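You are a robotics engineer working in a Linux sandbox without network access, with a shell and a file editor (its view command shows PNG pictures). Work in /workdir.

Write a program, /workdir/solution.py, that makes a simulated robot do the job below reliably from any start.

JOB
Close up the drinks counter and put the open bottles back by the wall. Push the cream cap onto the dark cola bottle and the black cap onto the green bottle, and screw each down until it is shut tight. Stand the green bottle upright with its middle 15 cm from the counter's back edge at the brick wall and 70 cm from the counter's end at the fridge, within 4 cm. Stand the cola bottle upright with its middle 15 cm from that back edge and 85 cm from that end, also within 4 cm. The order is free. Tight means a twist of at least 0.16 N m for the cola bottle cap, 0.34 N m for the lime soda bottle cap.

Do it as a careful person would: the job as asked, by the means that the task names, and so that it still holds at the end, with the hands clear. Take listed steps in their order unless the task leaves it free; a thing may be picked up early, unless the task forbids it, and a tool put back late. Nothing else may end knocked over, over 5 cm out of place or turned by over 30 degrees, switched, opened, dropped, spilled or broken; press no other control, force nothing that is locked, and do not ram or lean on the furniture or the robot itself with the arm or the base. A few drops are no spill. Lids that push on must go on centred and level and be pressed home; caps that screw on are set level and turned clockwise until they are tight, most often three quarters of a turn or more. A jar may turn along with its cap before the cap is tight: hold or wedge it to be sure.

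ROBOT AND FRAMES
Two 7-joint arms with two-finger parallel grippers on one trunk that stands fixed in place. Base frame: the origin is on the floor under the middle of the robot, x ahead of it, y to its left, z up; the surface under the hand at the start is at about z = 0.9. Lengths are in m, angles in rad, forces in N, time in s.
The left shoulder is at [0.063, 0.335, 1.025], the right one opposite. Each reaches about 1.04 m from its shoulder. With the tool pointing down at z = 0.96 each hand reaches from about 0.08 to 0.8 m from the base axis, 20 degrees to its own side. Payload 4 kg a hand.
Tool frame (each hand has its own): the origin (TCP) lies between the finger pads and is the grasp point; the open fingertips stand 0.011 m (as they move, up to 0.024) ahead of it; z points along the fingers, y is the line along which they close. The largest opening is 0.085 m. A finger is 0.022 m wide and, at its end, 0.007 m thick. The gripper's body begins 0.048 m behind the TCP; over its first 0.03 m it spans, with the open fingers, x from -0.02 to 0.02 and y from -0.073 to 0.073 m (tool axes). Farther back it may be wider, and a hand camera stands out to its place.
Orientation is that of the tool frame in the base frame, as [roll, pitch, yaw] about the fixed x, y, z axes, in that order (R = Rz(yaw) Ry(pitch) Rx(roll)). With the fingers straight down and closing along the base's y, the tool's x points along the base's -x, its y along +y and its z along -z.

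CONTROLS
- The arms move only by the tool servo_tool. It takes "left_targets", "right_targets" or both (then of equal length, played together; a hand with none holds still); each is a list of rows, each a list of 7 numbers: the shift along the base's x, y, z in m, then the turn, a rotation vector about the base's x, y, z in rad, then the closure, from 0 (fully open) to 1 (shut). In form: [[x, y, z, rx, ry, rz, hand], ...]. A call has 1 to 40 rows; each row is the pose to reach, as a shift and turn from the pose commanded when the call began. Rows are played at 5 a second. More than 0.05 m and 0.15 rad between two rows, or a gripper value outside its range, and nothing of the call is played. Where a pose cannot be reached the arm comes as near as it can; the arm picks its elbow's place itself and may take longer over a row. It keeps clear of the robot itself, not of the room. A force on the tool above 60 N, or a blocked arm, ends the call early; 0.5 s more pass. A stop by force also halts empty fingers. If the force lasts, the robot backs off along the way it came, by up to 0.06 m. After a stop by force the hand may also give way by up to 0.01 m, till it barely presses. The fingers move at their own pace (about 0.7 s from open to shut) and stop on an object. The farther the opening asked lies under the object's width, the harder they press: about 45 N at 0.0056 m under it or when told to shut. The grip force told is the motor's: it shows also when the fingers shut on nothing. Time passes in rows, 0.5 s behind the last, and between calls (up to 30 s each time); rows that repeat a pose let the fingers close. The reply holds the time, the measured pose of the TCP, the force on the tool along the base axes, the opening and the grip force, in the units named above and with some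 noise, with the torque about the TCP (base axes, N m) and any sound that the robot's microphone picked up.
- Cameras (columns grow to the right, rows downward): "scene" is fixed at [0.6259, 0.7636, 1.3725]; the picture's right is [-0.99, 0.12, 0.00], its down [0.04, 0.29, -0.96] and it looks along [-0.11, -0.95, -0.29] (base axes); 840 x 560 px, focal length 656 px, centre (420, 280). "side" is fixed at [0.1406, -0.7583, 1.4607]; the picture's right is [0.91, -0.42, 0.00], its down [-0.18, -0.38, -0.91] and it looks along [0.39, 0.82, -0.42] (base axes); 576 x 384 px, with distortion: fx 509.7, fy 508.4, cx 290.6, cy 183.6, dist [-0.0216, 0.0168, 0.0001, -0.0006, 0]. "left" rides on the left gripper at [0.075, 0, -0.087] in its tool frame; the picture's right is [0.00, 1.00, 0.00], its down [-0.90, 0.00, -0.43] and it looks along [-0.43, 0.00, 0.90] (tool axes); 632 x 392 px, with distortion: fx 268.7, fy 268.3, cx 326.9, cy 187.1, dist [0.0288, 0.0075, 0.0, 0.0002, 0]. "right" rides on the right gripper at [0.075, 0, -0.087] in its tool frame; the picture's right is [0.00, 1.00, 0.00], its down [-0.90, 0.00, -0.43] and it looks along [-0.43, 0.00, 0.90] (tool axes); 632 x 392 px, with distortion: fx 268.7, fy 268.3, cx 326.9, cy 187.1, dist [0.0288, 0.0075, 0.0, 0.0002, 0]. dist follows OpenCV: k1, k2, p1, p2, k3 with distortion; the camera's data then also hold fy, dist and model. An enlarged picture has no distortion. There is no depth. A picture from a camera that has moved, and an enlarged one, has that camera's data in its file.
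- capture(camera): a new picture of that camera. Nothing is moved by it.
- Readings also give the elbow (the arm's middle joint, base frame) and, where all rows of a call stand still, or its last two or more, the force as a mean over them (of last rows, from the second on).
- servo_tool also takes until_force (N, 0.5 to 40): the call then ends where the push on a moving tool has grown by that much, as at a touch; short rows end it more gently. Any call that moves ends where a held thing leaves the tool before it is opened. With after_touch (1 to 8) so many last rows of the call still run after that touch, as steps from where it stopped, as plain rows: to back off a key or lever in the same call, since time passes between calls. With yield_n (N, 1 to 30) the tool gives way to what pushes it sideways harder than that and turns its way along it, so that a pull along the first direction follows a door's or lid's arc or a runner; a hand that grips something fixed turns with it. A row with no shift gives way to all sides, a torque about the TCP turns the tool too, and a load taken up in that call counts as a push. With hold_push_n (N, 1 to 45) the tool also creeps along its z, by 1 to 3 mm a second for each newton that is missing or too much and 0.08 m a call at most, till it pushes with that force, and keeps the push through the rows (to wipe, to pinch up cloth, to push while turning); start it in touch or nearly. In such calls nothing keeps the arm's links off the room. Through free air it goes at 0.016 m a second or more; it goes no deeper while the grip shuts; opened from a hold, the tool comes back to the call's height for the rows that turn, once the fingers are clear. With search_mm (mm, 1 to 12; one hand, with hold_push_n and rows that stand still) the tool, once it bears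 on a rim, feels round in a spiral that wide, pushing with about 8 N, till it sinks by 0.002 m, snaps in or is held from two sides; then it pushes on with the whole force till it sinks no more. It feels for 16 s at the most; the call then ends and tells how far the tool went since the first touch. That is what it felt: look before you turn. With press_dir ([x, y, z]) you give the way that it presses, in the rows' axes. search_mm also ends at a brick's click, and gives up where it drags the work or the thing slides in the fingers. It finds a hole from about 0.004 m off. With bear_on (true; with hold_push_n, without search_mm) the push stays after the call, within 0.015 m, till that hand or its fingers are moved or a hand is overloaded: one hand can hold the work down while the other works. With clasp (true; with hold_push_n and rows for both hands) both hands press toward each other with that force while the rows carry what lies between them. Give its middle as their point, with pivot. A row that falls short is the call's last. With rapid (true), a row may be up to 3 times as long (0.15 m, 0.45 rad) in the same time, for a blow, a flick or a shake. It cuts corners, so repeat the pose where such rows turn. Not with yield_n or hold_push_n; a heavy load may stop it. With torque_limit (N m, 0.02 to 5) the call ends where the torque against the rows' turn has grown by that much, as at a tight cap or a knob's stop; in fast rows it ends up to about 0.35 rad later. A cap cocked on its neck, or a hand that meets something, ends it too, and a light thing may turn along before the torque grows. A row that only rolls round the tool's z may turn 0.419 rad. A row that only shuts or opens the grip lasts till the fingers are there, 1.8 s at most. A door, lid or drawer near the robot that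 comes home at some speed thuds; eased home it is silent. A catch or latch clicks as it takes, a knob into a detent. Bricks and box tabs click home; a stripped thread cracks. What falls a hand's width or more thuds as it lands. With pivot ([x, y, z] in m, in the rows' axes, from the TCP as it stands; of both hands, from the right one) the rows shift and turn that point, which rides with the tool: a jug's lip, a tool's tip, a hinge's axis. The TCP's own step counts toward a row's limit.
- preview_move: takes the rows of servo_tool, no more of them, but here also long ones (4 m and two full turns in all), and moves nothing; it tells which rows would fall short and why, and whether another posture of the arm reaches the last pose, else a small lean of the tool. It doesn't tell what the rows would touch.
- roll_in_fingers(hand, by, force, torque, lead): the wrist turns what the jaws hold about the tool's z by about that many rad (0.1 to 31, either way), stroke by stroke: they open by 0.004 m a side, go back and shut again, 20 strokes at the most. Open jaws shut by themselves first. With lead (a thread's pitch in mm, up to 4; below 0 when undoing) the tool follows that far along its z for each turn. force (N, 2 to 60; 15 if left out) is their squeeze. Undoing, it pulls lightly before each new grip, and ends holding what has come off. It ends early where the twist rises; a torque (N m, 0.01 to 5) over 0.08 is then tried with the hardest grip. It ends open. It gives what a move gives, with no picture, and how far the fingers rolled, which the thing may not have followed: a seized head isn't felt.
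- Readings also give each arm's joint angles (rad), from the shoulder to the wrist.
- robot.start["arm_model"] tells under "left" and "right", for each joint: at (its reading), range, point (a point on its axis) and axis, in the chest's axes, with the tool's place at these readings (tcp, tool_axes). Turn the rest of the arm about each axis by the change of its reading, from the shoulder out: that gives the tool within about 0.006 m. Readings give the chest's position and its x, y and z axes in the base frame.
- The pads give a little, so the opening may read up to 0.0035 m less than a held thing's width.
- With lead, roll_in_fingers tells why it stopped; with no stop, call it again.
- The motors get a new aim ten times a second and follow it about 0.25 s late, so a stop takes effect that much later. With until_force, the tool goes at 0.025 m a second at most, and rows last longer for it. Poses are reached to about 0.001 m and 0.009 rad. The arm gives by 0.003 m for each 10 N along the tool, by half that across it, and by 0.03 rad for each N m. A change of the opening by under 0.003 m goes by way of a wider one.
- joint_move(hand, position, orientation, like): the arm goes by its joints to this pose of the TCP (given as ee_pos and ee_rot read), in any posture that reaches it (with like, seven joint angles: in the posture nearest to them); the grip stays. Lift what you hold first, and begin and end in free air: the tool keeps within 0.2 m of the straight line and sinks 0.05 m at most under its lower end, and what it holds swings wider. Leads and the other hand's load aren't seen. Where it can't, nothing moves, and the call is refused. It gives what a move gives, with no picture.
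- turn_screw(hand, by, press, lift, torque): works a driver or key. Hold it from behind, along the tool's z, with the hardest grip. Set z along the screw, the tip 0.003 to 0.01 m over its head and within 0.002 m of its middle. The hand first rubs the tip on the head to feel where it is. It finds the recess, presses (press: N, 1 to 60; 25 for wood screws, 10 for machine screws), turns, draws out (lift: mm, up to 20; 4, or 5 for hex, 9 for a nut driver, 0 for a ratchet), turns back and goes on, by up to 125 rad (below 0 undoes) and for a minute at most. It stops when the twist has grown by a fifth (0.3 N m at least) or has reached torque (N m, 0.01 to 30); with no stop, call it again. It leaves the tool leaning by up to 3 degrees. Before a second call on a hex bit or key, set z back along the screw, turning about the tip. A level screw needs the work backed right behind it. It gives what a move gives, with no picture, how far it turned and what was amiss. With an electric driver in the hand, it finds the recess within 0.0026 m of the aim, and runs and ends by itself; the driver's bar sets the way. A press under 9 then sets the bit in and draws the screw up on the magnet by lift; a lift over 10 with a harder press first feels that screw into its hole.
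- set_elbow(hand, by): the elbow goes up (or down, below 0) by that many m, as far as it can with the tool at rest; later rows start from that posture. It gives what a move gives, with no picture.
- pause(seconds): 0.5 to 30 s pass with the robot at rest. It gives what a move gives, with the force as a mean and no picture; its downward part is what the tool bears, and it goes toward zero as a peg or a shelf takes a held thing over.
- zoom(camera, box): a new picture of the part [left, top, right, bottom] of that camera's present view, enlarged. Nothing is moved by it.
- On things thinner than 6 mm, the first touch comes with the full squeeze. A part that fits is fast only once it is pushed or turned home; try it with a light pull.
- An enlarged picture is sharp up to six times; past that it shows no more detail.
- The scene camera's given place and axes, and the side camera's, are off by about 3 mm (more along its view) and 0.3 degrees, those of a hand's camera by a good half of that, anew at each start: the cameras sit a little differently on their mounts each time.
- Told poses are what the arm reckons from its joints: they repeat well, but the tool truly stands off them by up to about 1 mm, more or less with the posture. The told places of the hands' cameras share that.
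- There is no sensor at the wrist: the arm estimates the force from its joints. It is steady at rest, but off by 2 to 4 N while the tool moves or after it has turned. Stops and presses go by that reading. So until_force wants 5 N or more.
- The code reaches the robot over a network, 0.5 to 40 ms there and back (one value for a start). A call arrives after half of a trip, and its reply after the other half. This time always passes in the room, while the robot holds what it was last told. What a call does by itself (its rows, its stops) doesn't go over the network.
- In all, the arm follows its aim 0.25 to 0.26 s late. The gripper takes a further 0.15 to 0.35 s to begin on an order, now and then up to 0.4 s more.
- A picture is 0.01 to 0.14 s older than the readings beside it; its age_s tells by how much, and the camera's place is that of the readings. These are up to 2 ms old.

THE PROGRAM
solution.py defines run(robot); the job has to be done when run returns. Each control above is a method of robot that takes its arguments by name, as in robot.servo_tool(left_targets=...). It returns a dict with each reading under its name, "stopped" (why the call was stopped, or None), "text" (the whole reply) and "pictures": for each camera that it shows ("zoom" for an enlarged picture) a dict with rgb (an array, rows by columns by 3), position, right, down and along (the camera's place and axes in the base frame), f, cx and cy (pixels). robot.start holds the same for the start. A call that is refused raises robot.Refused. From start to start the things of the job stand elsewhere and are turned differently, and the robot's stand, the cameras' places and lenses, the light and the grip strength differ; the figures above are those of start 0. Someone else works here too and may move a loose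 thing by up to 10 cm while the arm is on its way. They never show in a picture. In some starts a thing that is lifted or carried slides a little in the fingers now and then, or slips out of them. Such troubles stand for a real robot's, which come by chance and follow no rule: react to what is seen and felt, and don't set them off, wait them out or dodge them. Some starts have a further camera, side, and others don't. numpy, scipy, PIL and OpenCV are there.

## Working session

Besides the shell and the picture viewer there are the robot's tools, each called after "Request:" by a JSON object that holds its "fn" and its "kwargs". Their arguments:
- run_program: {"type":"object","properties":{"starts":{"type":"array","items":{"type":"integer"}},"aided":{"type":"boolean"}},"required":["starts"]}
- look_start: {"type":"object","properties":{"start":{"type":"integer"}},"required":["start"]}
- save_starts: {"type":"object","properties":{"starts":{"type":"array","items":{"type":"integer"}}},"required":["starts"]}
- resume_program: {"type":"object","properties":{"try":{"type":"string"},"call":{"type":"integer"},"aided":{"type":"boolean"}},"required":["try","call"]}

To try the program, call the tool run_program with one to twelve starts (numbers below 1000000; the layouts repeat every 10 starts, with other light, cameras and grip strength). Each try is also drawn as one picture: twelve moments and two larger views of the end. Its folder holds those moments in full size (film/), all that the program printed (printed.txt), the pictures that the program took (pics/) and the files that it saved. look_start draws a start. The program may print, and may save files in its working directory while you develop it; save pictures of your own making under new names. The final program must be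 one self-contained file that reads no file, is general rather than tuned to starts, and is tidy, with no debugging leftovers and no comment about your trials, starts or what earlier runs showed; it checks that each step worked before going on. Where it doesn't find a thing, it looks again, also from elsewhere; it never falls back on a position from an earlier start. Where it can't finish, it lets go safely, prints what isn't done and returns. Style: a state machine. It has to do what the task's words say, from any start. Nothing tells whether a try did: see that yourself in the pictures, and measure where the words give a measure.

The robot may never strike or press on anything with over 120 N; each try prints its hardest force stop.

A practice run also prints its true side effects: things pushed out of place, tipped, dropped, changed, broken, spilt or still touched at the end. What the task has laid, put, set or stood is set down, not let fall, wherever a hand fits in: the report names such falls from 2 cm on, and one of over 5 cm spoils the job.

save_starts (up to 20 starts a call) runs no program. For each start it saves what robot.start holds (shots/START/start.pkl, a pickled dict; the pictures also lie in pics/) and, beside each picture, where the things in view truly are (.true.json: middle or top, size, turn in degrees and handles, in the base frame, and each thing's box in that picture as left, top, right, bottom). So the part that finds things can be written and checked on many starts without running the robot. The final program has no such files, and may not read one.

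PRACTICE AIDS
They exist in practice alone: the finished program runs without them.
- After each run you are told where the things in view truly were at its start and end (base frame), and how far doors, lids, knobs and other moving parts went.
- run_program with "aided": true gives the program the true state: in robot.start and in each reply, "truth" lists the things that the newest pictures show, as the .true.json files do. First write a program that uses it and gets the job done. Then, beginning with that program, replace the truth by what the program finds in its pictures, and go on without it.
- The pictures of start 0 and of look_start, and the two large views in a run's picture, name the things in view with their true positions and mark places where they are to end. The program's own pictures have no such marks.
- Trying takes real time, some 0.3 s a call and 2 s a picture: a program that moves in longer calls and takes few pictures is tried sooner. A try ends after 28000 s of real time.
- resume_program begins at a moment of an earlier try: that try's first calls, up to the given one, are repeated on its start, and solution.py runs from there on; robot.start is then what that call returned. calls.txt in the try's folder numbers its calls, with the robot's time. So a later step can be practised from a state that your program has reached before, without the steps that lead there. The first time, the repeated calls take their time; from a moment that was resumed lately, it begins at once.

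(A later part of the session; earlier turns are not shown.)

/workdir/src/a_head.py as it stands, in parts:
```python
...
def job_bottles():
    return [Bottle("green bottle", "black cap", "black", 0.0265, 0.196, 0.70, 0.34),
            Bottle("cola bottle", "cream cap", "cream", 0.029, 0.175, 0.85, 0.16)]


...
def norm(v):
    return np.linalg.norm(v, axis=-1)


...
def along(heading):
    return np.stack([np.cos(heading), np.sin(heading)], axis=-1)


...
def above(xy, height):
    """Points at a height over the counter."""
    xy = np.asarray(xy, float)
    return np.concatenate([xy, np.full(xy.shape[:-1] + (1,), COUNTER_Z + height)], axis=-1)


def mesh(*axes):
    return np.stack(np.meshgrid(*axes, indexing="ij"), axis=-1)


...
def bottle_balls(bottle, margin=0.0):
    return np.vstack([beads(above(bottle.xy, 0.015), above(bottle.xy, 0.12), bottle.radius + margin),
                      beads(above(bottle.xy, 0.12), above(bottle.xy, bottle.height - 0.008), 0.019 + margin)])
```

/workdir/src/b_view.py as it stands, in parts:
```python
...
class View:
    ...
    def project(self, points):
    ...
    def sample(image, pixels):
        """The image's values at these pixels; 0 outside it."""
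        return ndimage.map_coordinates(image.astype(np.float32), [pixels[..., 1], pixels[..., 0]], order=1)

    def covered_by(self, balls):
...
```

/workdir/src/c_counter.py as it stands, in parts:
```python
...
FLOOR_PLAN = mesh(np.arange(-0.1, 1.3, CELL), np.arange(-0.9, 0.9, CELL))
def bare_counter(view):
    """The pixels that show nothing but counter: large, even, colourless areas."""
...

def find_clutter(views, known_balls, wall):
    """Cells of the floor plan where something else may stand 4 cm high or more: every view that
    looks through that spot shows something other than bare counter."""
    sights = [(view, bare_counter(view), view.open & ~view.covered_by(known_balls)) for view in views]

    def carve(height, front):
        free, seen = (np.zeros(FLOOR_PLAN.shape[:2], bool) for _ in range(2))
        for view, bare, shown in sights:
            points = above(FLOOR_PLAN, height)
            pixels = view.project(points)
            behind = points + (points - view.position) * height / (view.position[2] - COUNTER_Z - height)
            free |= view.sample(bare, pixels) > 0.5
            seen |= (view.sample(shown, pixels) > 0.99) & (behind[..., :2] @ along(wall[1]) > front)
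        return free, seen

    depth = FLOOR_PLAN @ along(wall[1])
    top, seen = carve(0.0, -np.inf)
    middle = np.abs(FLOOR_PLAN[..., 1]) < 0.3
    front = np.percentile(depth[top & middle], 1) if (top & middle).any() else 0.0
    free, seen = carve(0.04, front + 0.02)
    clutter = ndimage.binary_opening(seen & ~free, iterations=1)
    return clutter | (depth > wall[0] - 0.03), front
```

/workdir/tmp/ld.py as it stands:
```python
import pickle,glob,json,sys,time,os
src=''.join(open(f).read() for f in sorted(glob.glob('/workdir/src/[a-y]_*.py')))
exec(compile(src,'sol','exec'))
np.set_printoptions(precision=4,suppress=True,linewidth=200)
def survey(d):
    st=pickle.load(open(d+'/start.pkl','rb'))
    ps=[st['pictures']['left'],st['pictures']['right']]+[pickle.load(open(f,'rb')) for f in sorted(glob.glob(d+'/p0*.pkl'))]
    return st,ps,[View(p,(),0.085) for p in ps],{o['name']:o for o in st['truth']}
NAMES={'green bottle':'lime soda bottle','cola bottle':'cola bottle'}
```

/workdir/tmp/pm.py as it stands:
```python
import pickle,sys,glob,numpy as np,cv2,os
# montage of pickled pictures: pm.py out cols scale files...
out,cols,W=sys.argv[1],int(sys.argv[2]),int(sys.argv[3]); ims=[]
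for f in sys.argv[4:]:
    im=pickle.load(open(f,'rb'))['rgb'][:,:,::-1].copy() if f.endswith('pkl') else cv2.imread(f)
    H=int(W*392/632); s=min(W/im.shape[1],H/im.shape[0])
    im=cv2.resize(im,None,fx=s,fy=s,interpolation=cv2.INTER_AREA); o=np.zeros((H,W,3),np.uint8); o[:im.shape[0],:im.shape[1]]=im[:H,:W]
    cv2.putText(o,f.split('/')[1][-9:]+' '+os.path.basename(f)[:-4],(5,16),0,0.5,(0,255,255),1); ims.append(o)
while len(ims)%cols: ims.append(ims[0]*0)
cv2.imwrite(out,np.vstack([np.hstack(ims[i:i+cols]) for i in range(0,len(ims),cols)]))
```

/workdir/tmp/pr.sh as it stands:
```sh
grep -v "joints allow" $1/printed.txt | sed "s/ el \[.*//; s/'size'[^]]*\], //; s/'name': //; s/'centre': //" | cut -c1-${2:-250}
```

View /workdir/start0/pics/000_scene.png

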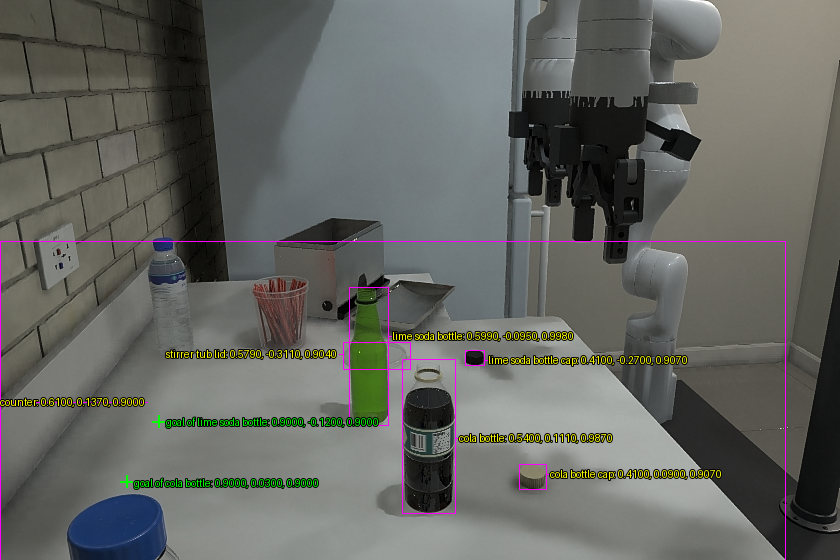

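```bash
cd /workdir && ls runs/005_start0 runs/007_start0 runs/010_start1; cat dev/e4.py dev/e5.py dev/e6.py; nproc; free -g; python3 -c "
import pickle
s=pickle.load(open('shots/0/start.pkl','rb'))
print(s.keys()); print(s['arm_model']); print({k:v for k,v in s['pictures']['left'].items() if k!='rgb'})"
```

```text
runs/005_start0:
calls.txt
film
film.png
p01_sv.pkl
p02_end.pkl
p03_end2.pkl
p04_wall.pkl
p05_sv.pkl
p06_wall.pkl
p07_pre0.pkl
p08_pre1.pkl
p09_pre2.pkl
p10_at.pkl
p11_closed.pkl
p12_scene.pkl
p13_side.pkl
p14_z.pkl
pics
printed.txt
solution.py

runs/007_start0:
calls.txt
film
film.png
p01_pre0.pkl
p02_pre1.pkl
p03_pre2.pkl
p04_closed.pkl
p05_cap0.pkl
p06_cap1.pkl
p07_cap2.pkl
p08_cap3.pkl
p09_cap4.pkl
p10_neck0.pkl
p11_neck1.pkl
p12_neck2.pkl
p13_neck2L.pkl
p14_z.pkl
pics
printed.txt
solution.py

runs/010_start1:
calls.txt
film
film.png
p01_near.pkl
p02_near.pkl
p03_mid.pkl
p04_mid.pkl
p05_wall.pkl
p06_wall.pkl
p07_end.pkl
pics
printed.txt
solution.py
start.pkl
def run(robot):
    b=B(robot); H=np.pi/2
    AR={h:Arm(robot.start['arm_model'][h],np.array(robot.start['chest position'])) for h in('left','right')}
    def jm(h,u):
        q=AR[h].post(np.array(u[:3]),side(*u[3:])); print('like',q); b.jm(h,u[:3],side(*u[3:]),q)
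    tr={o['name']:o for o in robot.start['truth']}
    g=np.array(tr['lime soda bottle']['centre']); psi=-0.6; th=0.12
    hd=np.array([np.cos(psi),np.sin(psi)])
    c=np.array(tr['lime soda bottle cap']['centre'])
    jm('right',[c[0],c[1]-0.05,1.2,2.4,H])
    jm('left',[*(g[:2]-0.09*hd),1.2,psi,th]); b.cap('left','pre0')
    go(b,'left',[*(g[:2]-0.09*hd),1.07,psi,th]); b.cap('left','pre1')
    go(b,'left',[*(g[:2]-0.06*hd),0.98,psi,th]); b.cap('left','pre2'); TT(b)
    g=np.array(T(b,'lime soda bottle')['centre'])
    go(b,'left',[*(g[:2]),0.98,psi,th],v=0.08)
    b.move('left',grip=1.0,tag='close'); b.cap('left','closed'); TT(b)
    go(b,'right',[c[0],c[1],1.05,2.4,H]); b.cap('right','cap0')
    go(b,'right',[c[0],c[1],0.96,2.4,H],grip=0.3); b.cap('right','cap1'); TT(b)
    c=np.array(T(b,'lime soda bottle cap','right')['centre'])
    go(b,'right',[c[0],c[1],0.96,2.4,H],[c[0],c[1],0.925,2.4,H],v=0.06); b.cap('right','cap2')
    b.move('right',grip=1.0,tag='close'); b.cap('right','cap3'); TT(b)
    go(b,'right',[c[0],c[1],1.15,2.4,H]); b.cap('right','cap4'); TT(b)
    g=np.array(T(b,'lime soda bottle')['centre'])
    go(b,'right',[g[0]+0.03,g[1]-0.03,1.15,2.4,H]); b.cap('right','neck0'); TT(b)
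    go(b,'right',[g[0],g[1],1.15,2.4,H]); b.cap('right','neck1'); TT(b)
    go(b,'right',[g[0],g[1],1.128,2.4,H]); b.cap('right','neck2'); b.cap('left','neck2L'); b.cap('scene','z',[320,240,420,320]);TT(b)
def run(robot):
    b=B(robot); H=np.pi/2
    p,R=b.pose('right')
    for k in range(1,22):
        b.move('right',p-[0,0,0.005+0.001*k],R,tag='down'); TT(b)
        if abs(b.last['right_ft_force'][2])>12: break
    b.cap('scene','z',[320,240,420,320]); b.cap('right')
    for k in range(14):
        b.move('right',rv=[0,0,-0.3],n=3,hold_push_n=8,tag='turn'); TT(b)
        if abs(b.last['right_moment'][2])>0.6: break
    b.cap('scene','z',[320,240,420,320]); b.cap('right')
    b.last=robot.roll_in_fingers(hand='right',by=12,force=30,torque=0.5,lead=3); b.show('roll'); TT(b)
    b.cap('scene','z',[320,240,420,320]); b.cap('right')
def run(robot):
    b=B(robot); H=np.pi/2
    for k in range(30):
        b.last=robot.servo_tool(right_targets=[[0,0,0,0,0,-0.06,1.0]]*10); b.show('turn'); TT(b)
2
               total        used        free      shared  buff/cache   available
Mem:               3           0           3           0           0           3
Swap:              0           0           0
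dict_keys(['stopped', 'text', 't', 'left_ee_pos', 'left_ee_rot', 'left_ft_force', 'left_moment', 'left_finger_gap', 'left_grasp_force', 'left_joint angles', 'left_elbow', 'right_ee_pos', 'right_ee_rot', 'right_ft_force', 'right_moment', 'right_finger_gap', 'right_grasp_force', 'right_joint angles', 'right_elbow', 'chest position', 'chest axes', 'pictures', 'arm_model'])
{'left': {'at': [0.52168, 0.15481, -0.12636, 1.17391, 0.0199, 1.81357, 2.49984], 'range': [[-3.05433, 3.05433], [-2.19911, 2.19911], [-3.05433, 3.05433], [0.03491, 2.53073], [-3.05433, 3.05433], [-2.04204, 2.04204], [-3.05433, 3.05433]], 'point': [[0.06, 0.33, -0.1284], [0.0627, 0.3347, 0.0], [0.094, 0.324, 0.2079], [0.1183, 0.3028, 0.4159], [0.2765, 0.1766, 0.4662], [0.3587, 0.1149, 0.4917], [0.3587, 0.1147, 0.3242]], 'axis': [[0.0, 0.0, -1.0], [0.4983, 0.867, 0.0], [0.1337, -0.0768, 0.988], [0.6023, 0.798, -0.0194], [0.7775, -0.5809, 0.2408], [0.5986, 0.8011, -0.0001], [0.0003, -0.0003, -1.0]], 'slides': [False, False, False, False, False, False, False], 'tcp': [0.3587, 0.1147, 0.1822], 'tool_axes': [[-1.0, -0.0001, -0.0003], [-0.0001, 1.0, -0.0003], [0.0003, -0.0003, -1.0]]}, 'right': {'at': [0.68347, -0.01658, 0.19234, 1.35874, 0.00297, 1.79839, 2.65098], 'range': [[-3.05433, 3.05433], [-2.19911, 2.19911], [-3.05433, 3.05433], [0.03491, 2.53073], [-3.05433, 3.05433], [-2.04204, 2.04204], [-3.05433, 3.05433]], 'point': [[0.06, -0.33, -0.1284], [0.0634, -0.3342, 0.0], [0.0647, -0.3413, 0.2104], [0.059, -0.3379, 0.4207], [0.2351, -0.2367, 0.4679], [0.326, -0.1879, 0.4919], [0.326, -0.1877, 0.3245]], 'axis': [[0.0, 0.0, 1.0], [-0.6314, 0.7754, 0.0], [0.0129, 0.0105, -0.9999], [-0.4717, 0.8818, 0.0032], [-0.8592, -0.4588, -0.2264], [-0.4711, 0.8821, 0.0002], [-0.0006, -0.0006, 1.0]], 'slides': [False, False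, False, False, False, False, False], 'tcp': [0.3261, -0.1876, 0.1824], 'tool_axes': [[-1.0, 0.0001, -0.0006], [0.0001, 1.0, 0.0006], [0.0006, 0.0006, -1.0]]}}
{'position': array([0.2838, 0.115 , 1.2944]), 'right': array([2.e-04, 1.e+00, 2.e-04]), 'down': array([ 9.020e-01, -3.000e-04,  4.318e-01]), 'along': array([ 4.318e-01,  1.000e-04, -9.020e-01]), 'f': 268.7, 'cx': 326.9, 'cy': 187.1, 'fy': 268.3, 'dist': array([0.0288, 0.0075, 0.    , 0.0002, 0.    ]), 'model': 'radial', 'age_s': 0.049}
```

```bash
cd /workdir && python3 tmp/pm.py tmp/a.png 3 632 runs/007_start0/p0[1-9]*.pkl runs/007_start0/p1[0-2]*.pkl; bash tmp/pr.sh runs/007_start0 200 | head -80
```

```text
like [ 2.47917483e-02  1.01914408e-01  0.00000000e+00  1.25762758e+00
 -2.67582888e-05  1.78212504e+00  2.37517496e+00]
-- jm t 2.5 stopped None
     right [0.4105, -0.3203, 1.1998] [3.141, 0.0, 2.4] F [-0.8, 2.9, -0.9] M [-0.37, -0.19, 0.0] gap 0.0851 0.1 q [0.042, 0.103, 0.023, 1.257, -0.002, 1.784, 2.379]
like [ 0.75557216  0.12707894  0.          2.15623909 -0.27232441 -0.60859753
  0.2064832 ]
-- jm t 10.2 stopped None
     left [0.5245, -0.0438, 1.2001] [-3.13, -1.445, -0.615] F [-4.3, -0.9, 2.6] M [0.09, 0.67, 0.42] gap 0.0851 0.0 q [0.688, 0.126, -0.072, 2.152, -0.279, -0.599, 0.223]
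-- go t 11.5 stopped None
     left [0.5244, -0.0447, 1.07] [3.127, -1.456, -0.581] F [-2.8, -2.7, 1.1] M [-0.05, 0.52, 0.66] gap 0.0851 0.1 q [0.733, 0.461, -0.037, 2.34, -0.19, -1.124, 0.079]
-- go t 12.7 stopped None
     left [0.5506, -0.0612, 0.9793] [3.124, -1.454, -0.587] F [-2.2, 1.1, 1.2] M [-0.06, 0.58, 0.08] gap 0.0851 0.0 q [0.716, 0.766, -0.028, 2.279, -0.134, -1.361, 0.03]
      T {'cola bottle', [0.54, 0.111, 0.987], 'yaw': 59.0, 'tilt': 0, 'foot_top_z': [0.9, 1.075]}
      T {'lime soda bottle', [0.599, -0.095, 0.998], 'yaw': 37.0, 'tilt': 0, 'foot_top_z': [0.9, 1.096]}
      T {'cola bottle cap', [0.41, 0.09, 0.907], 'yaw': -90.0, 'tilt': 0, 'foot_top_z': [0.9, 0.915]}
      T {'lime soda bottle cap', [0.41, -0.27, 0.907], 'yaw': -90.0, 'tilt': 0, 'foot_top_z': [0.9, 0.915]}
-- go t 14.1 stopped None
     left [0.5985, -0.0951, 0.9807] [-3.091, -1.452, -0.646] F [-3.4, -1.1, 3.2] M [-0.02, 0.64, 0.32] gap 0.0851 0.0 q [0.71, 0.791, -0.017, 2.089, -0.14, -1.194, 0.056]
-- close t 16.1 stopped None
     left [0.5985, -0.095, 0.9811] [-3.127, -1.445, -0.609] F [-3.0, -0.2, 2.1] M [0.05, 0.7, 0.25] gap 0.0512 44.5 q [0.709, 0.784, -0.021, 2.089, -0.14, -1.182, 0.052]
      T {'cola bottle', [0.54, 0.111, 0.987], 'yaw': 59.0, 'tilt': 0, 'foot_top_z': [0.9, 1.075]}
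      T {'lime soda bottle', [0.599, -0.096, 0.998], 'yaw': 37.0, 'tilt': 0, 'foot_top_z': [0.9, 1.096]}
      T {'lime soda bottle cap', [0.41, -0.27, 0.907], 'yaw': -90.0, 'tilt': 0, 'foot_top_z': [0.9, 0.915]}
      T {'cola bottle cap', [0.41, 0.09, 0.907], 'yaw': -90.0, 'tilt': 0, 'foot_top_z': [0.9, 0.915]}
-- go t 17.5 stopped None
     right [0.4097, -0.2698, 1.0497] [-3.138, 0.0, 2.401] F [0.9, 0.3, -0.5] M [0.0, -0.08, 0.05] gap 0.0851 0.1 q [0.122, 0.127, -0.054, 1.712, 0.01, 1.307, 2.224]
-- go t 18.7 stopped None
     right [0.4096, -0.2702, 0.9602] [3.138, 0.0, 2.402] F [-0.5, -0.5, -0.5] M [0.1, -0.22, -0.03] gap 0.0591 0.1 q [0.112, 0.211, -0.061, 1.918, 0.012, 1.009, 2.224]
      T {'cola bottle', [0.54, 0.111, 0.987], 'yaw': 59.0, 'tilt': 0, 'foot_top_z': [0.9, 1.075]}
      T {'lime soda bottle', [0.599, -0.096, 0.998], 'yaw': 37.0, 'tilt': 0, 'foot_top_z': [0.9, 1.096]}
      T {'lime soda bottle cap', [0.41, -0.27, 0.907], 'yaw': -90.0, 'tilt': 0, 'foot_top_z': [0.9, 0.915]}
      T {'cola bottle cap', [0.41, 0.09, 0.907], 'yaw': -90.0, 'tilt': 0, 'foot_top_z': [0.9, 0.915]}
-- go t 20.1 stopped None
     right [0.41, -0.2698, 0.9251] [3.138, 0.0, 2.393] F [-0.6, 1.0, 0.0] M [-0.22, -0.45, 0.09] gap 0.0591 0.1 q [0.112, 0.264, -0.063, 1.983, 0.017, 0.892, 2.21]
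-- close t 21.4 stopped None
     right [0.4099, -0.2699, 0.9253] [3.136, 0.0, 2.393] F [-0.9, 1.3, -0.5] M [-0.29, -0.46, 0.12] gap 0.0311 45.1 q [0.112, 0.264, -0.063, 1.984, 0.017, 0.892, 2.21]
      T {'cola bottle', [0.54, 0.111, 0.987], 'yaw': 59.0, 'tilt': 0, 'foot_top_z': [0.9, 1.075]}
      T {'lime soda bottle', [0.599, -0.096, 0.998], 'yaw': 37.0, 'tilt': 0, 'foot_top_z': [0.9, 1.096]}
      T {'lime soda bottle cap', [0.41, -0.27, 0.908], 'yaw': -90.0, 'tilt': 0, 'foot_top_z': [0.9, 0.915]}
      T {'cola bottle cap', [0.41, 0.09, 0.907], 'yaw': -90.0, 'tilt': 0, 'foot_top_z': [0.9, 0.915]}
-- go t 23.2 stopped None
     right [0.4102, -0.2693, 1.1502] [3.141, 0.002, 2.401] F [0.2, 1.2, -1.3] M [-0.25, -0.22, -0.05] gap 0.0311 44.7 q [0.101, 0.101, -0.077, 1.419, 0.009, 1.621, 2.224]
      T {'cola bottle', [0.54, 0.111, 0.987], 'yaw': 59.0, 'tilt': 0, 'foot_top_z': [0.9, 1.075]}
      T {'lime soda bottle', [0.599, -0.096, 0.998], 'yaw': 37.0, 'tilt': 0, 'foot_top_z': [0.9, 1.096]}
      T {'lime soda bottle cap', [0.41, -0.27, 1.133], 'yaw': -90.0, 'tilt': 0, 'foot_top_z': [1.125, 1.14]}
      T {'cola bottle cap', [0.41, 0.09, 0.907], 'yaw': -90.0, 'tilt': 0, 'foot_top_z': [0.9, 0.915]}
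-- go t 25.5 stopped None
     right [0.6125, -0.1367, 1.1485] [-3.136, 0.0, 2.401] F [-1.6, 0.4, -0.6] M [-0.04, -0.51, 0.02] gap 0.0311 44.8 q [0.323, 0.829, -0.093, 0.251, 0.079, 2.066, 2.053]
     | right hand out of reach, approached as far as the arm can: row 7 (row 7: joint 6 at its end (1 is at the shoulder); short by 0.02 m and 0.0 rad)
      T {'cola bottle', [0.54, 0.111, 0.987], 'yaw': 59.0, 'tilt': 0, 'foot_top_z': [0.9, 1.075]}
      T {'lime soda bottle', [0.599, -0.096, 0.998], 'yaw': 37.0, 'tilt': 0, 'foot_top_z': [0.9, 1.096]}
      T {'lime soda bottle cap', [0.613, -0.137, 1.131], 'yaw': -90.0, 'tilt': 1, 'foot_top_z': [1.123, 1.139]}
      T {'cola bottle cap', [0.41, 0.09, 0.907], 'yaw': -90.0, 'tilt': 0, 'foot_top_z': [0.9, 0.915]}
-- go t 26.6 stopped None
     right [0.5989, -0.0967, 1.1498] [3.135, 0.002, 2.4] F [-1.0, 0.3, -0.4] M [-0.04, -0.37, 0.07] gap 0.0311 45.0 q [0.403, 0.819, -0.01, 0.264, 0.007, 2.051, 1.993]
      T {'cola bottle', [0.54, 0.111, 0.987], 'yaw': 59.0, 'tilt': 0, 'foot_top_z': [0.9, 1.075]}
      T {'lime soda bottle', [0.599, -0.096, 0.998], 'yaw': 37.0, 'tilt': 0, 'foot_top_z': [0.9, 1.096]}
      T {'lime soda bottle cap', [0.599, -0.097, 1.132], 'yaw': -90.0, 'tilt': 0, 'foot_top_z': [1.125, 1.14]}
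      T {'cola bottle cap', [0.41, 0.09, 0.907], 'yaw': -90.0, 'tilt': 0, 'foot_top_z': [0.9, 0.915]}
-- go t 27.5 stopped None
     right [0.5992, -0.0954, 1.129] [-3.138, 0.0, 2.401] F [-0.4, 0.2, -0.5] M [0.04, -0.49, -0.05] gap 0.0311 45.0 q [0.405, 0.784, -0.014, 0.412, 0.012, 1.95, 1.99]
      T {'cola bottle', [0.54, 0.111, 0.987], 'yaw': 59.0, 'tilt': 0, 'foot_top_z': [0.9, 1.075]}
      T {'lime soda bottle', [0.599, -0.096, 0.998], 'yaw': 37.0, 'tilt': 0, 'foot_top_z': [0.9, 1.096]}
      T {'lime soda bottle cap', [0.599, -0.096, 1.112], 'yaw': -90.0, 'tilt': 0, 'foot_top_z': [1.104, 1.119]}
      T {'cola bottle cap', [0.41, 0.09, 0.907], 'yaw': -90.0, 'tilt': 0, 'foot_top_z': [0.9, 0.915]}
```

View /workdir/tmp/a.png

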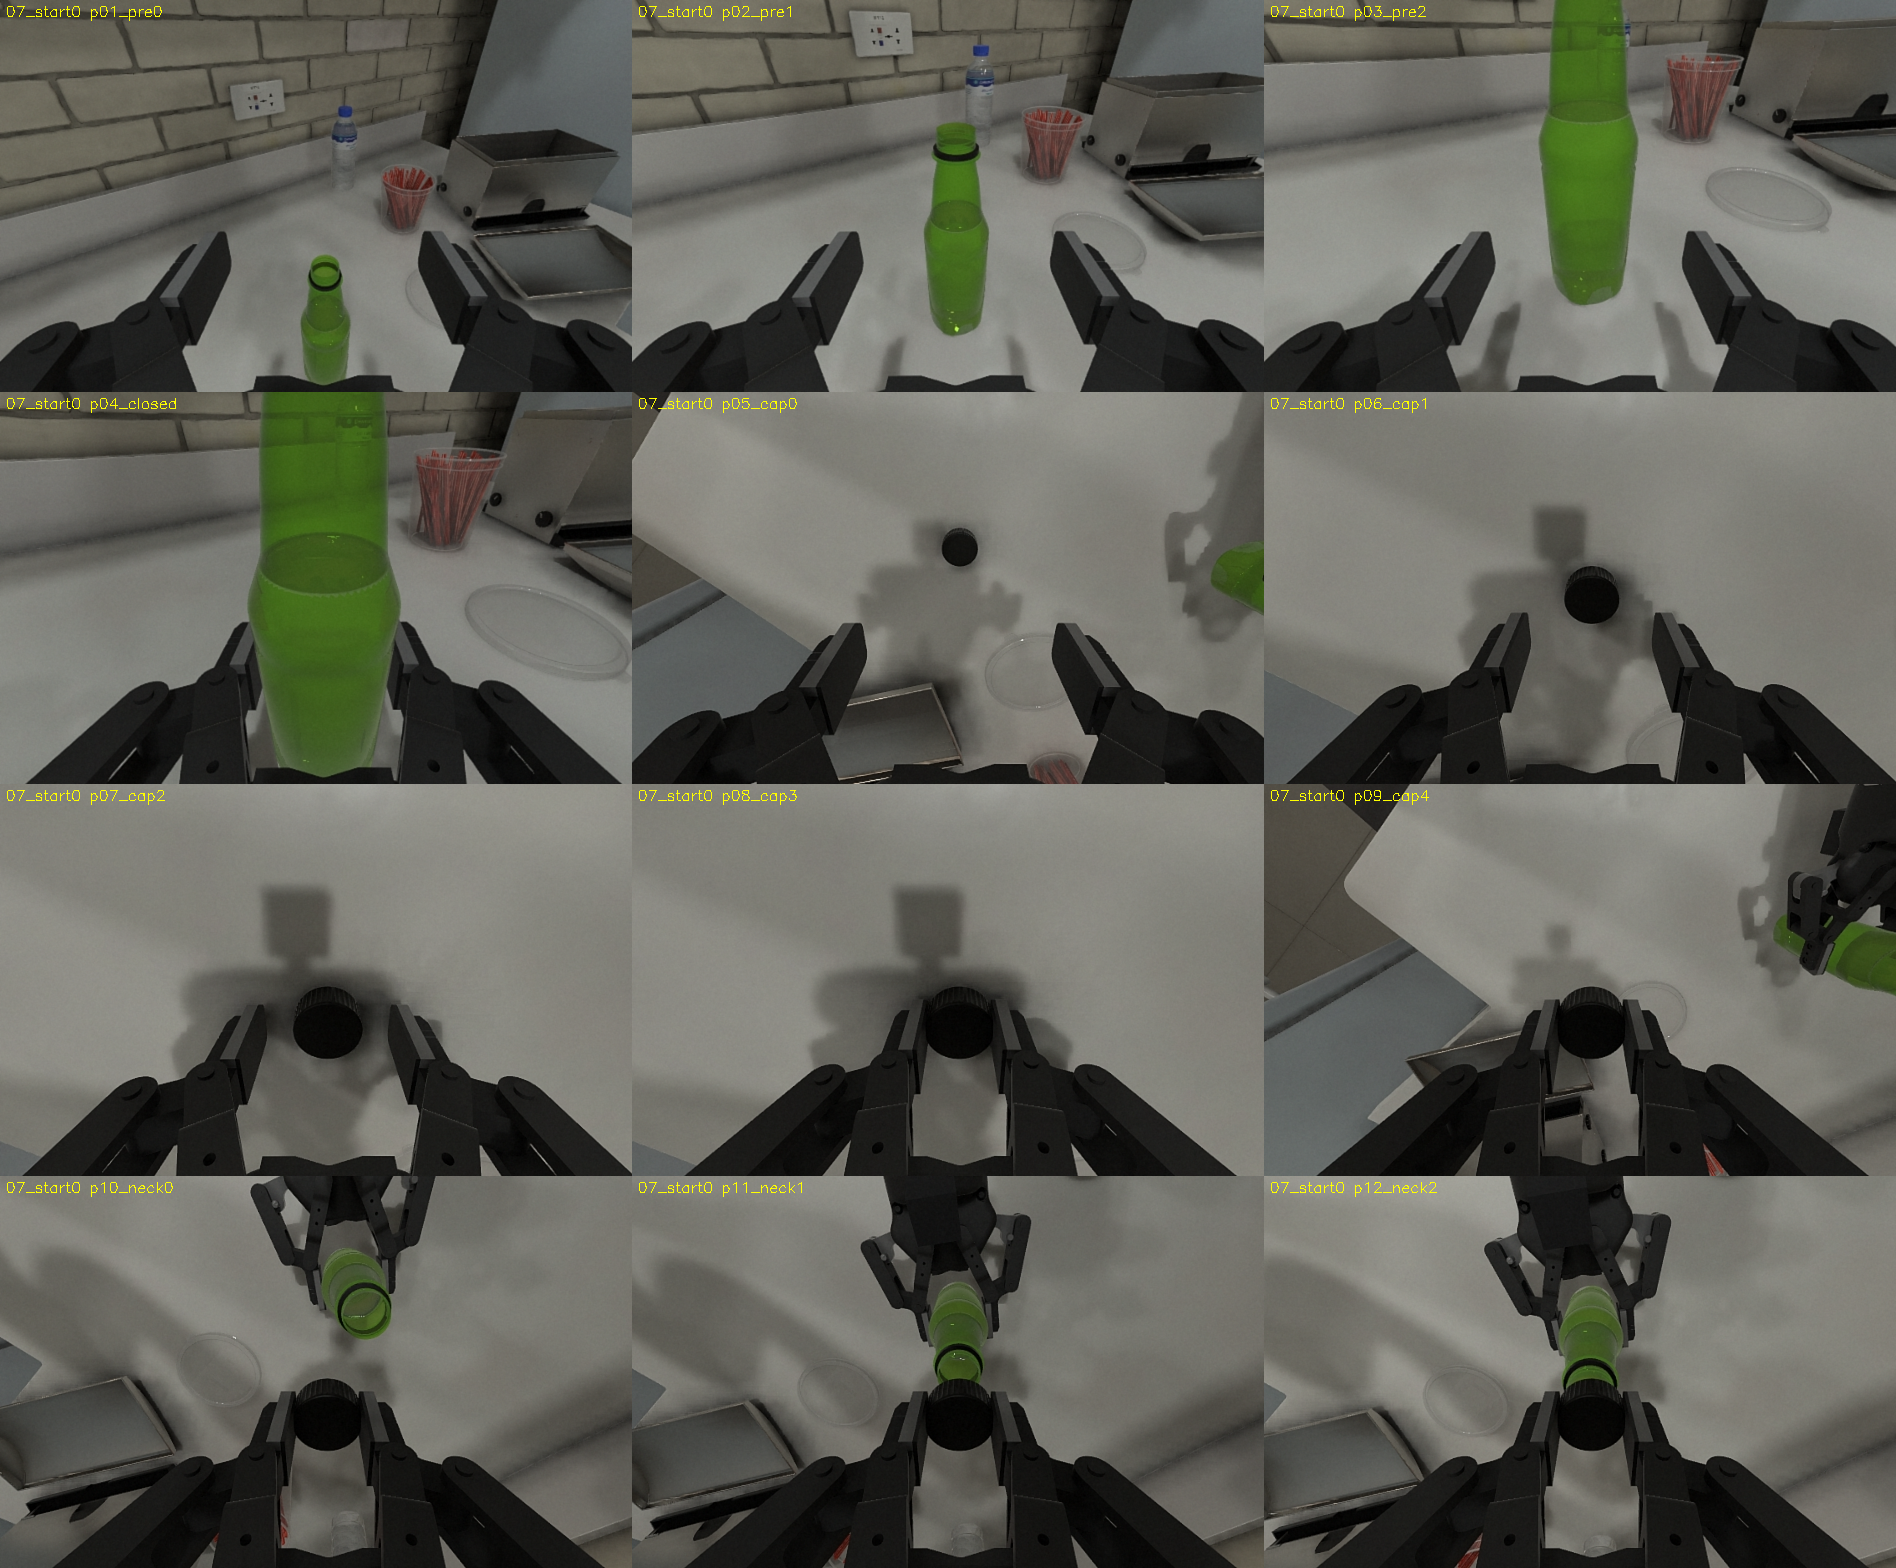

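```bash
cd /workdir && cat tmp/t4.py; cat > tmp/t5.py <<'E'
exec(open('tmp/ld.py').read())
maps=[]
FINE=mesh(np.arange(0.1,1.1,0.0025),np.arange(-0.7,0.7,0.0025))
for d in sorted(glob.glob('runs/010_*')):
    st,ps,vs,tr=survey(d); bs=job_bottles()
    for b in bs: b.xy=np.array(tr[NAMES[b.name]]["centre"][:2]); b.cap_xy=np.array(tr[NAMES[b.name]+" cap"]["centre"][:2])
    balls=np.vstack([bottle_balls(b,0.012) for b in bs]+[[*above(b.cap_xy,0.007),0.03] for b in bs])
    t=time.time(); R=[]
    for v in vs:
        px=v.project(above(FINE,0.005))
        light=cv2.GaussianBlur(v.sample(np.log(v.cues['light']+0.05),px),(0,0),0.7)
        k=np.ones((5,5),np.uint8)
        ridge=cv2.morphologyEx(light,cv2.MORPH_CLOSE,k)-cv2.morphologyEx(light,cv2.MORPH_OPEN,k)
        shown=(v.sample(v.open&~v.covered_by(balls),px)>0.99)&(norm(FINE-v.position[:2])<0.45)
        shown=ndimage.binary_erosion(shown,iterations=4)
        ridge=cv2.blur(ridge,(3,3))
        if shown.sum()>100: R.append(np.where(shown,ridge/np.median(ridge[shown]),np.nan))
    R=np.array(R); n=np.isfinite(R).sum(0)
    m=np.exp(np.nansum(np.log(R+0.1),0)/np.maximum(n,1))
    print(time.time()-t)
    im=np.uint8(np.clip(m*40,0,255)); im=np.dstack([im]*3); im[m>2.2,0]=0
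    maps.append(im[::-1,::-1])
cv2.imwrite('tmp/a.png',np.vstack([np.hstack(maps[:3]),np.hstack(maps[3:])]))
E
python3 tmp/t5.py
```

```text
exec(open('tmp/ld.py').read())
maps=[]
G=mesh(np.arange(0.2,1.05,0.0025),np.arange(-0.6,0.7,0.0025))
for d in sorted(glob.glob('runs/010_*')):
    st,ps,vs,tr=survey(d); S=0;N=0
    for v in vs:
        px=v.project(above(G,0.004)); l=np.log(v.sample(v.cues['light'],px)+0.05); ok=ndimage.binary_erosion(v.sample(v.open,px)>0.99,iterations=6)
        ok&=norm(G-v.position[:2])<0.4
        r=ndimage.grey_closing(l,5)-l; r=ndimage.uniform_filter(r,3)
        S=S+np.log(r+0.004)*ok; N=N+ok
    m=np.exp(S/np.maximum(N,1))*(N>0)
    maps.append(np.uint8(np.clip(m/0.05*255,0,255))[::-1,::-1])
cv2.imwrite('tmp/a.png',np.vstack([np.hstack(maps[:3]),np.hstack(maps[3:])]))
0.4446728229522705
0.4489097595214844
0.42545151710510254
0.40674877166748047
0.3976273536682129
0.4457509517669678
```

View /workdir/tmp/a.png

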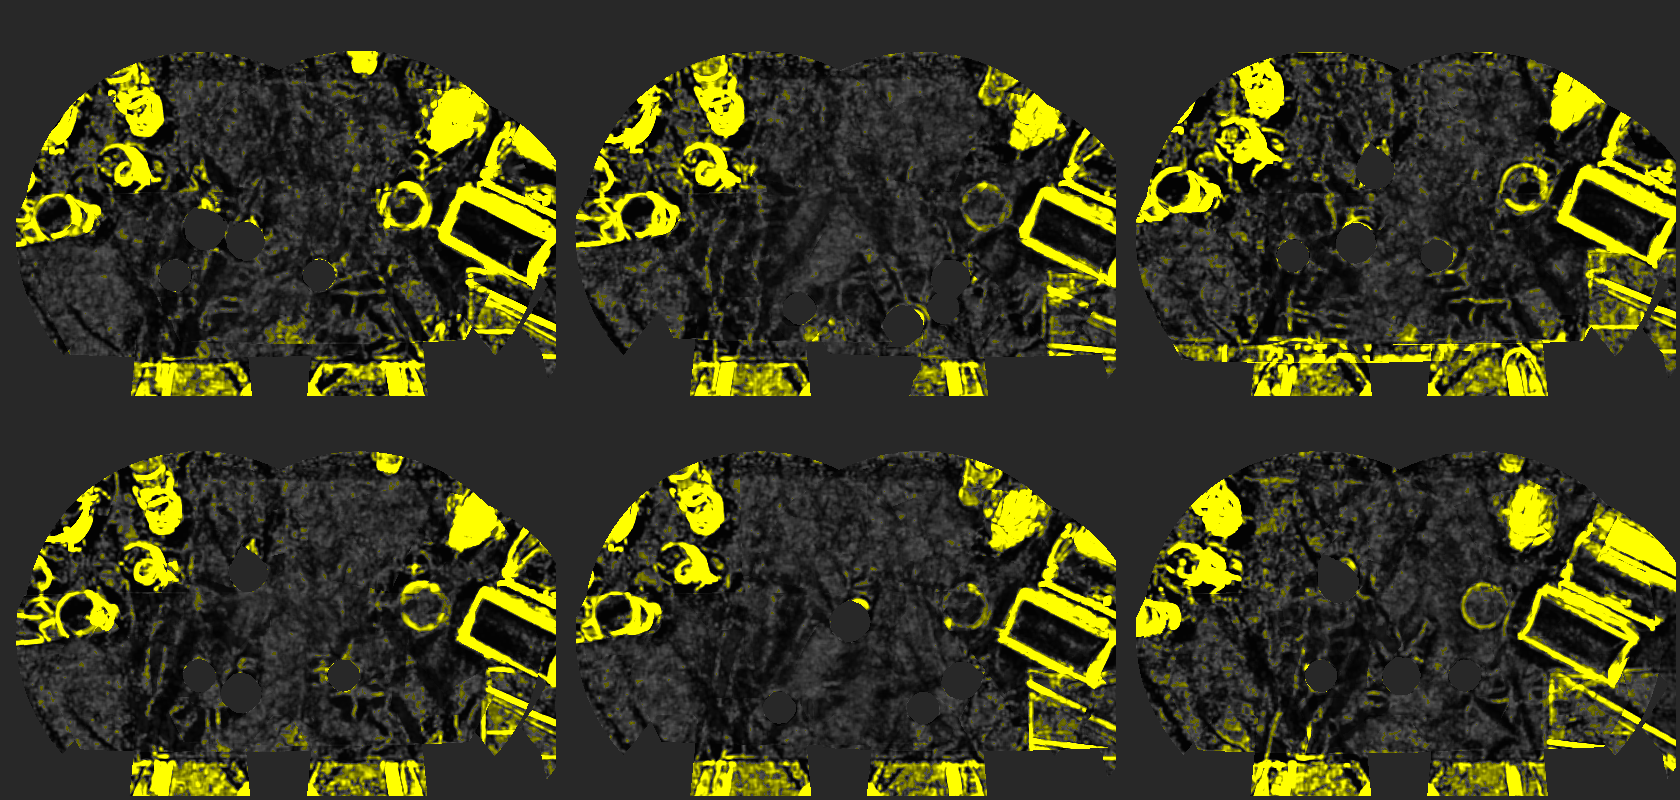

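```bash
cd /workdir && python3 - <<'E'
s=open('src/c_counter.py').read()
old=s[s.index("def find_clutter"):]
new='''def find_clutter(views, known_balls, wall):
    """The counter's front edge, and the cells of the floor plan where something else may stand:
    every view that looks through the air above them shows something other than bare counter."""
    sights = [(view, bare_counter(view), view.open & ~view.covered_by(known_balls)) for view in views]

    def carve(height, front):
        free, seen = (np.zeros(FLOOR_PLAN.shape[:2], int) for _ in range(2))
        for view, bare, shown in sights:
            points = above(FLOOR_PLAN, height)
            pixels = view.project(points)
            behind = points + (points - view.position) * height / (view.position[2] - COUNTER_Z - height)
            free += view.sample(bare, pixels) > 0.5
            seen += (view.sample(shown, pixels) > 0.99) & (behind[..., :2] @ along(wall[1]) > front)
        return free > 0, seen

    depth = FLOOR_PLAN @ along(wall[1])
    top = carve(0.0, -np.inf)[0] & (np.abs(FLOOR_PLAN[..., 1]) < 0.3)
    front = np.percentile(depth[top], 1) if top.any() else 0.0
    free, seen = carve(0.04, front + 0.02)
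    clutter = ndimage.binary_opening((seen > 0) & ~free)
    free, seen = carve(0.08, front + 0.02)
    clutter |= (seen > 0) & ~free & ndimage.binary_dilation(clutter, iterations=2)
    return ndimage.binary_dilation(clutter) | (depth > wall[0] - 0.03), front


def find_clear_lids(views, known_balls):
    """Cells of the floor plan under flat, clear, round things, of which only a faint rim shows."""
    step = 0.0025
    spots = mesh(np.arange(0.1, 1.1, step), np.arange(-0.7, 0.7, step))
    total, count = np.zeros(spots.shape[:2]), np.zeros(spots.shape[:2])
    for view in views:
        pixels = view.project(above(spots, 0.005))
        light = cv2.GaussianBlur(view.sample(np.log(view.cues["light"] + 0.05), pixels), (0, 0), 0.7)
        ridge = cv2.blur(ndimage.grey_closing(light, 5) - ndimage.grey_opening(light, 5), (3, 3)) + 1e-3
        shown = view.sample(view.open & ~view.covered_by(known_balls), pixels) > 0.99
        shown = ndimage.binary_erosion(shown & (norm(spots - view.position[:2]) < 0.45), iterations=4)
        if shown.any():
            total += shown * np.log(ridge / np.median(ridge[shown]))
            count += shown
    lines = np.clip(total / np.maximum(count, 1), -0.3, 0.8)
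    covered = np.zeros(FLOOR_PLAN.shape[:2], bool)
    reach = norm(mesh(*[np.arange(-36, 37) * step] * 2))
    for radius in np.arange(0.04, 0.071, step):
        rim, inner, outer = (np.abs(reach - radius - offset) < step for offset in (0.0, -0.014, 0.014))
        rim, inner, outer = (cv2.filter2D(lines, -1, band / band.sum()) for band in (rim, inner, outer))
        for centre in spots[rim - np.maximum(inner, outer) > 0.38]:
            covered |= norm(FLOOR_PLAN - centre) < radius + 0.005
    return covered

'''
open('src/c_counter.py','w').write(s.replace(old,new))
E
cat > tmp/t6.py <<'E'
exec(open('tmp/ld.py').read())
maps=[]; out={}
for d in sorted(glob.glob('runs/010_*')):
    st,ps,vs,tr=survey(d); bs=job_bottles()
    for b in bs: b.xy=np.array(tr[NAMES[b.name]]["centre"][:2]); b.cap_xy=np.array(tr[NAMES[b.name]+" cap"]["centre"][:2])
    balls=np.vstack([bottle_balls(b,0.012) for b in bs]+[[*above(b.cap_xy,0.007),0.03] for b in bs])
    c=tr['counter']['top']; w=np.array([c[0]+0.44,0]); t=time.time()
    cl,front=find_clutter(vs,balls,w); lid=find_clear_lids(vs,balls); print(c,front,time.time()-t)
    out[d[-1]]=(c,cl,lid,front)
    im=np.uint8(np.dstack([~cl*255]*3)); im[lid,0]=0;im[lid,2]=255; maps.append(cv2.resize(im[::-1,::-1],None,fx=3,fy=3,interpolation=0))
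pickle.dump(out,open('tmp/maps.pkl','wb'))
cv2.imwrite('tmp/a.png',np.vstack([np.hstack(maps[:3]),np.hstack(maps[3:])]))
for k in range(10):
    T={}
    for f in glob.glob(f'shots/{k}/pics/*.true.json'):
        j=json.load(open(f))
        for o in (j if isinstance(j,list) else j.get('things',j.get('objects'))): T[o['name']]=o
    print(k,T['counter']['top'],pickle.load(open(f'shots/{k}/start.pkl','rb'))['chest position'])
E
python3 tmp/t6.py
```

```text
[0.61, 0.138, 0.9] 0.20999999999999983 1.3766875267028809
[0.61, 0.087, 0.9] 0.20999999999999983 1.2327206134796143
[0.66, 0.137, 0.9] 0.23999999999999985 1.254201889038086
[0.61, 0.087, 0.9] 0.20999999999999983 1.2468957901000977
[0.61, 0.137, 0.9] 0.20999999999999983 1.1716339588165283
[0.61, 0.237, 0.9] 0.20999999999999983 1.396683931350708
0 [0.61, 0.137, 0.9] [-0.0, -0.0, 1.025]
1 [0.61, 0.138, 0.9] [-0.0001, 0.0, 1.0249]
2 [0.61, 0.087, 0.9] [-0.0, 0.0001, 1.0248]
3 [0.66, 0.137, 0.9] [0.0001, -0.0, 1.025]
4 [0.61, 0.087, 0.9] [0.0001, 0.0001, 1.0248]
5 [0.61, 0.137, 0.9] [-0.0, -0.0002, 1.0249]
6 [0.61, 0.237, 0.9] [-0.0, 0.0002, 1.0246]
7 [0.61, 0.138, 0.9] [-0.0, -0.0, 1.0247]
8 [0.61, 0.087, 0.9] [0.0, 0.0002, 1.0247]
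9 [0.61, 0.187, 0.9] [-0.0001, -0.0001, 1.0248]
```

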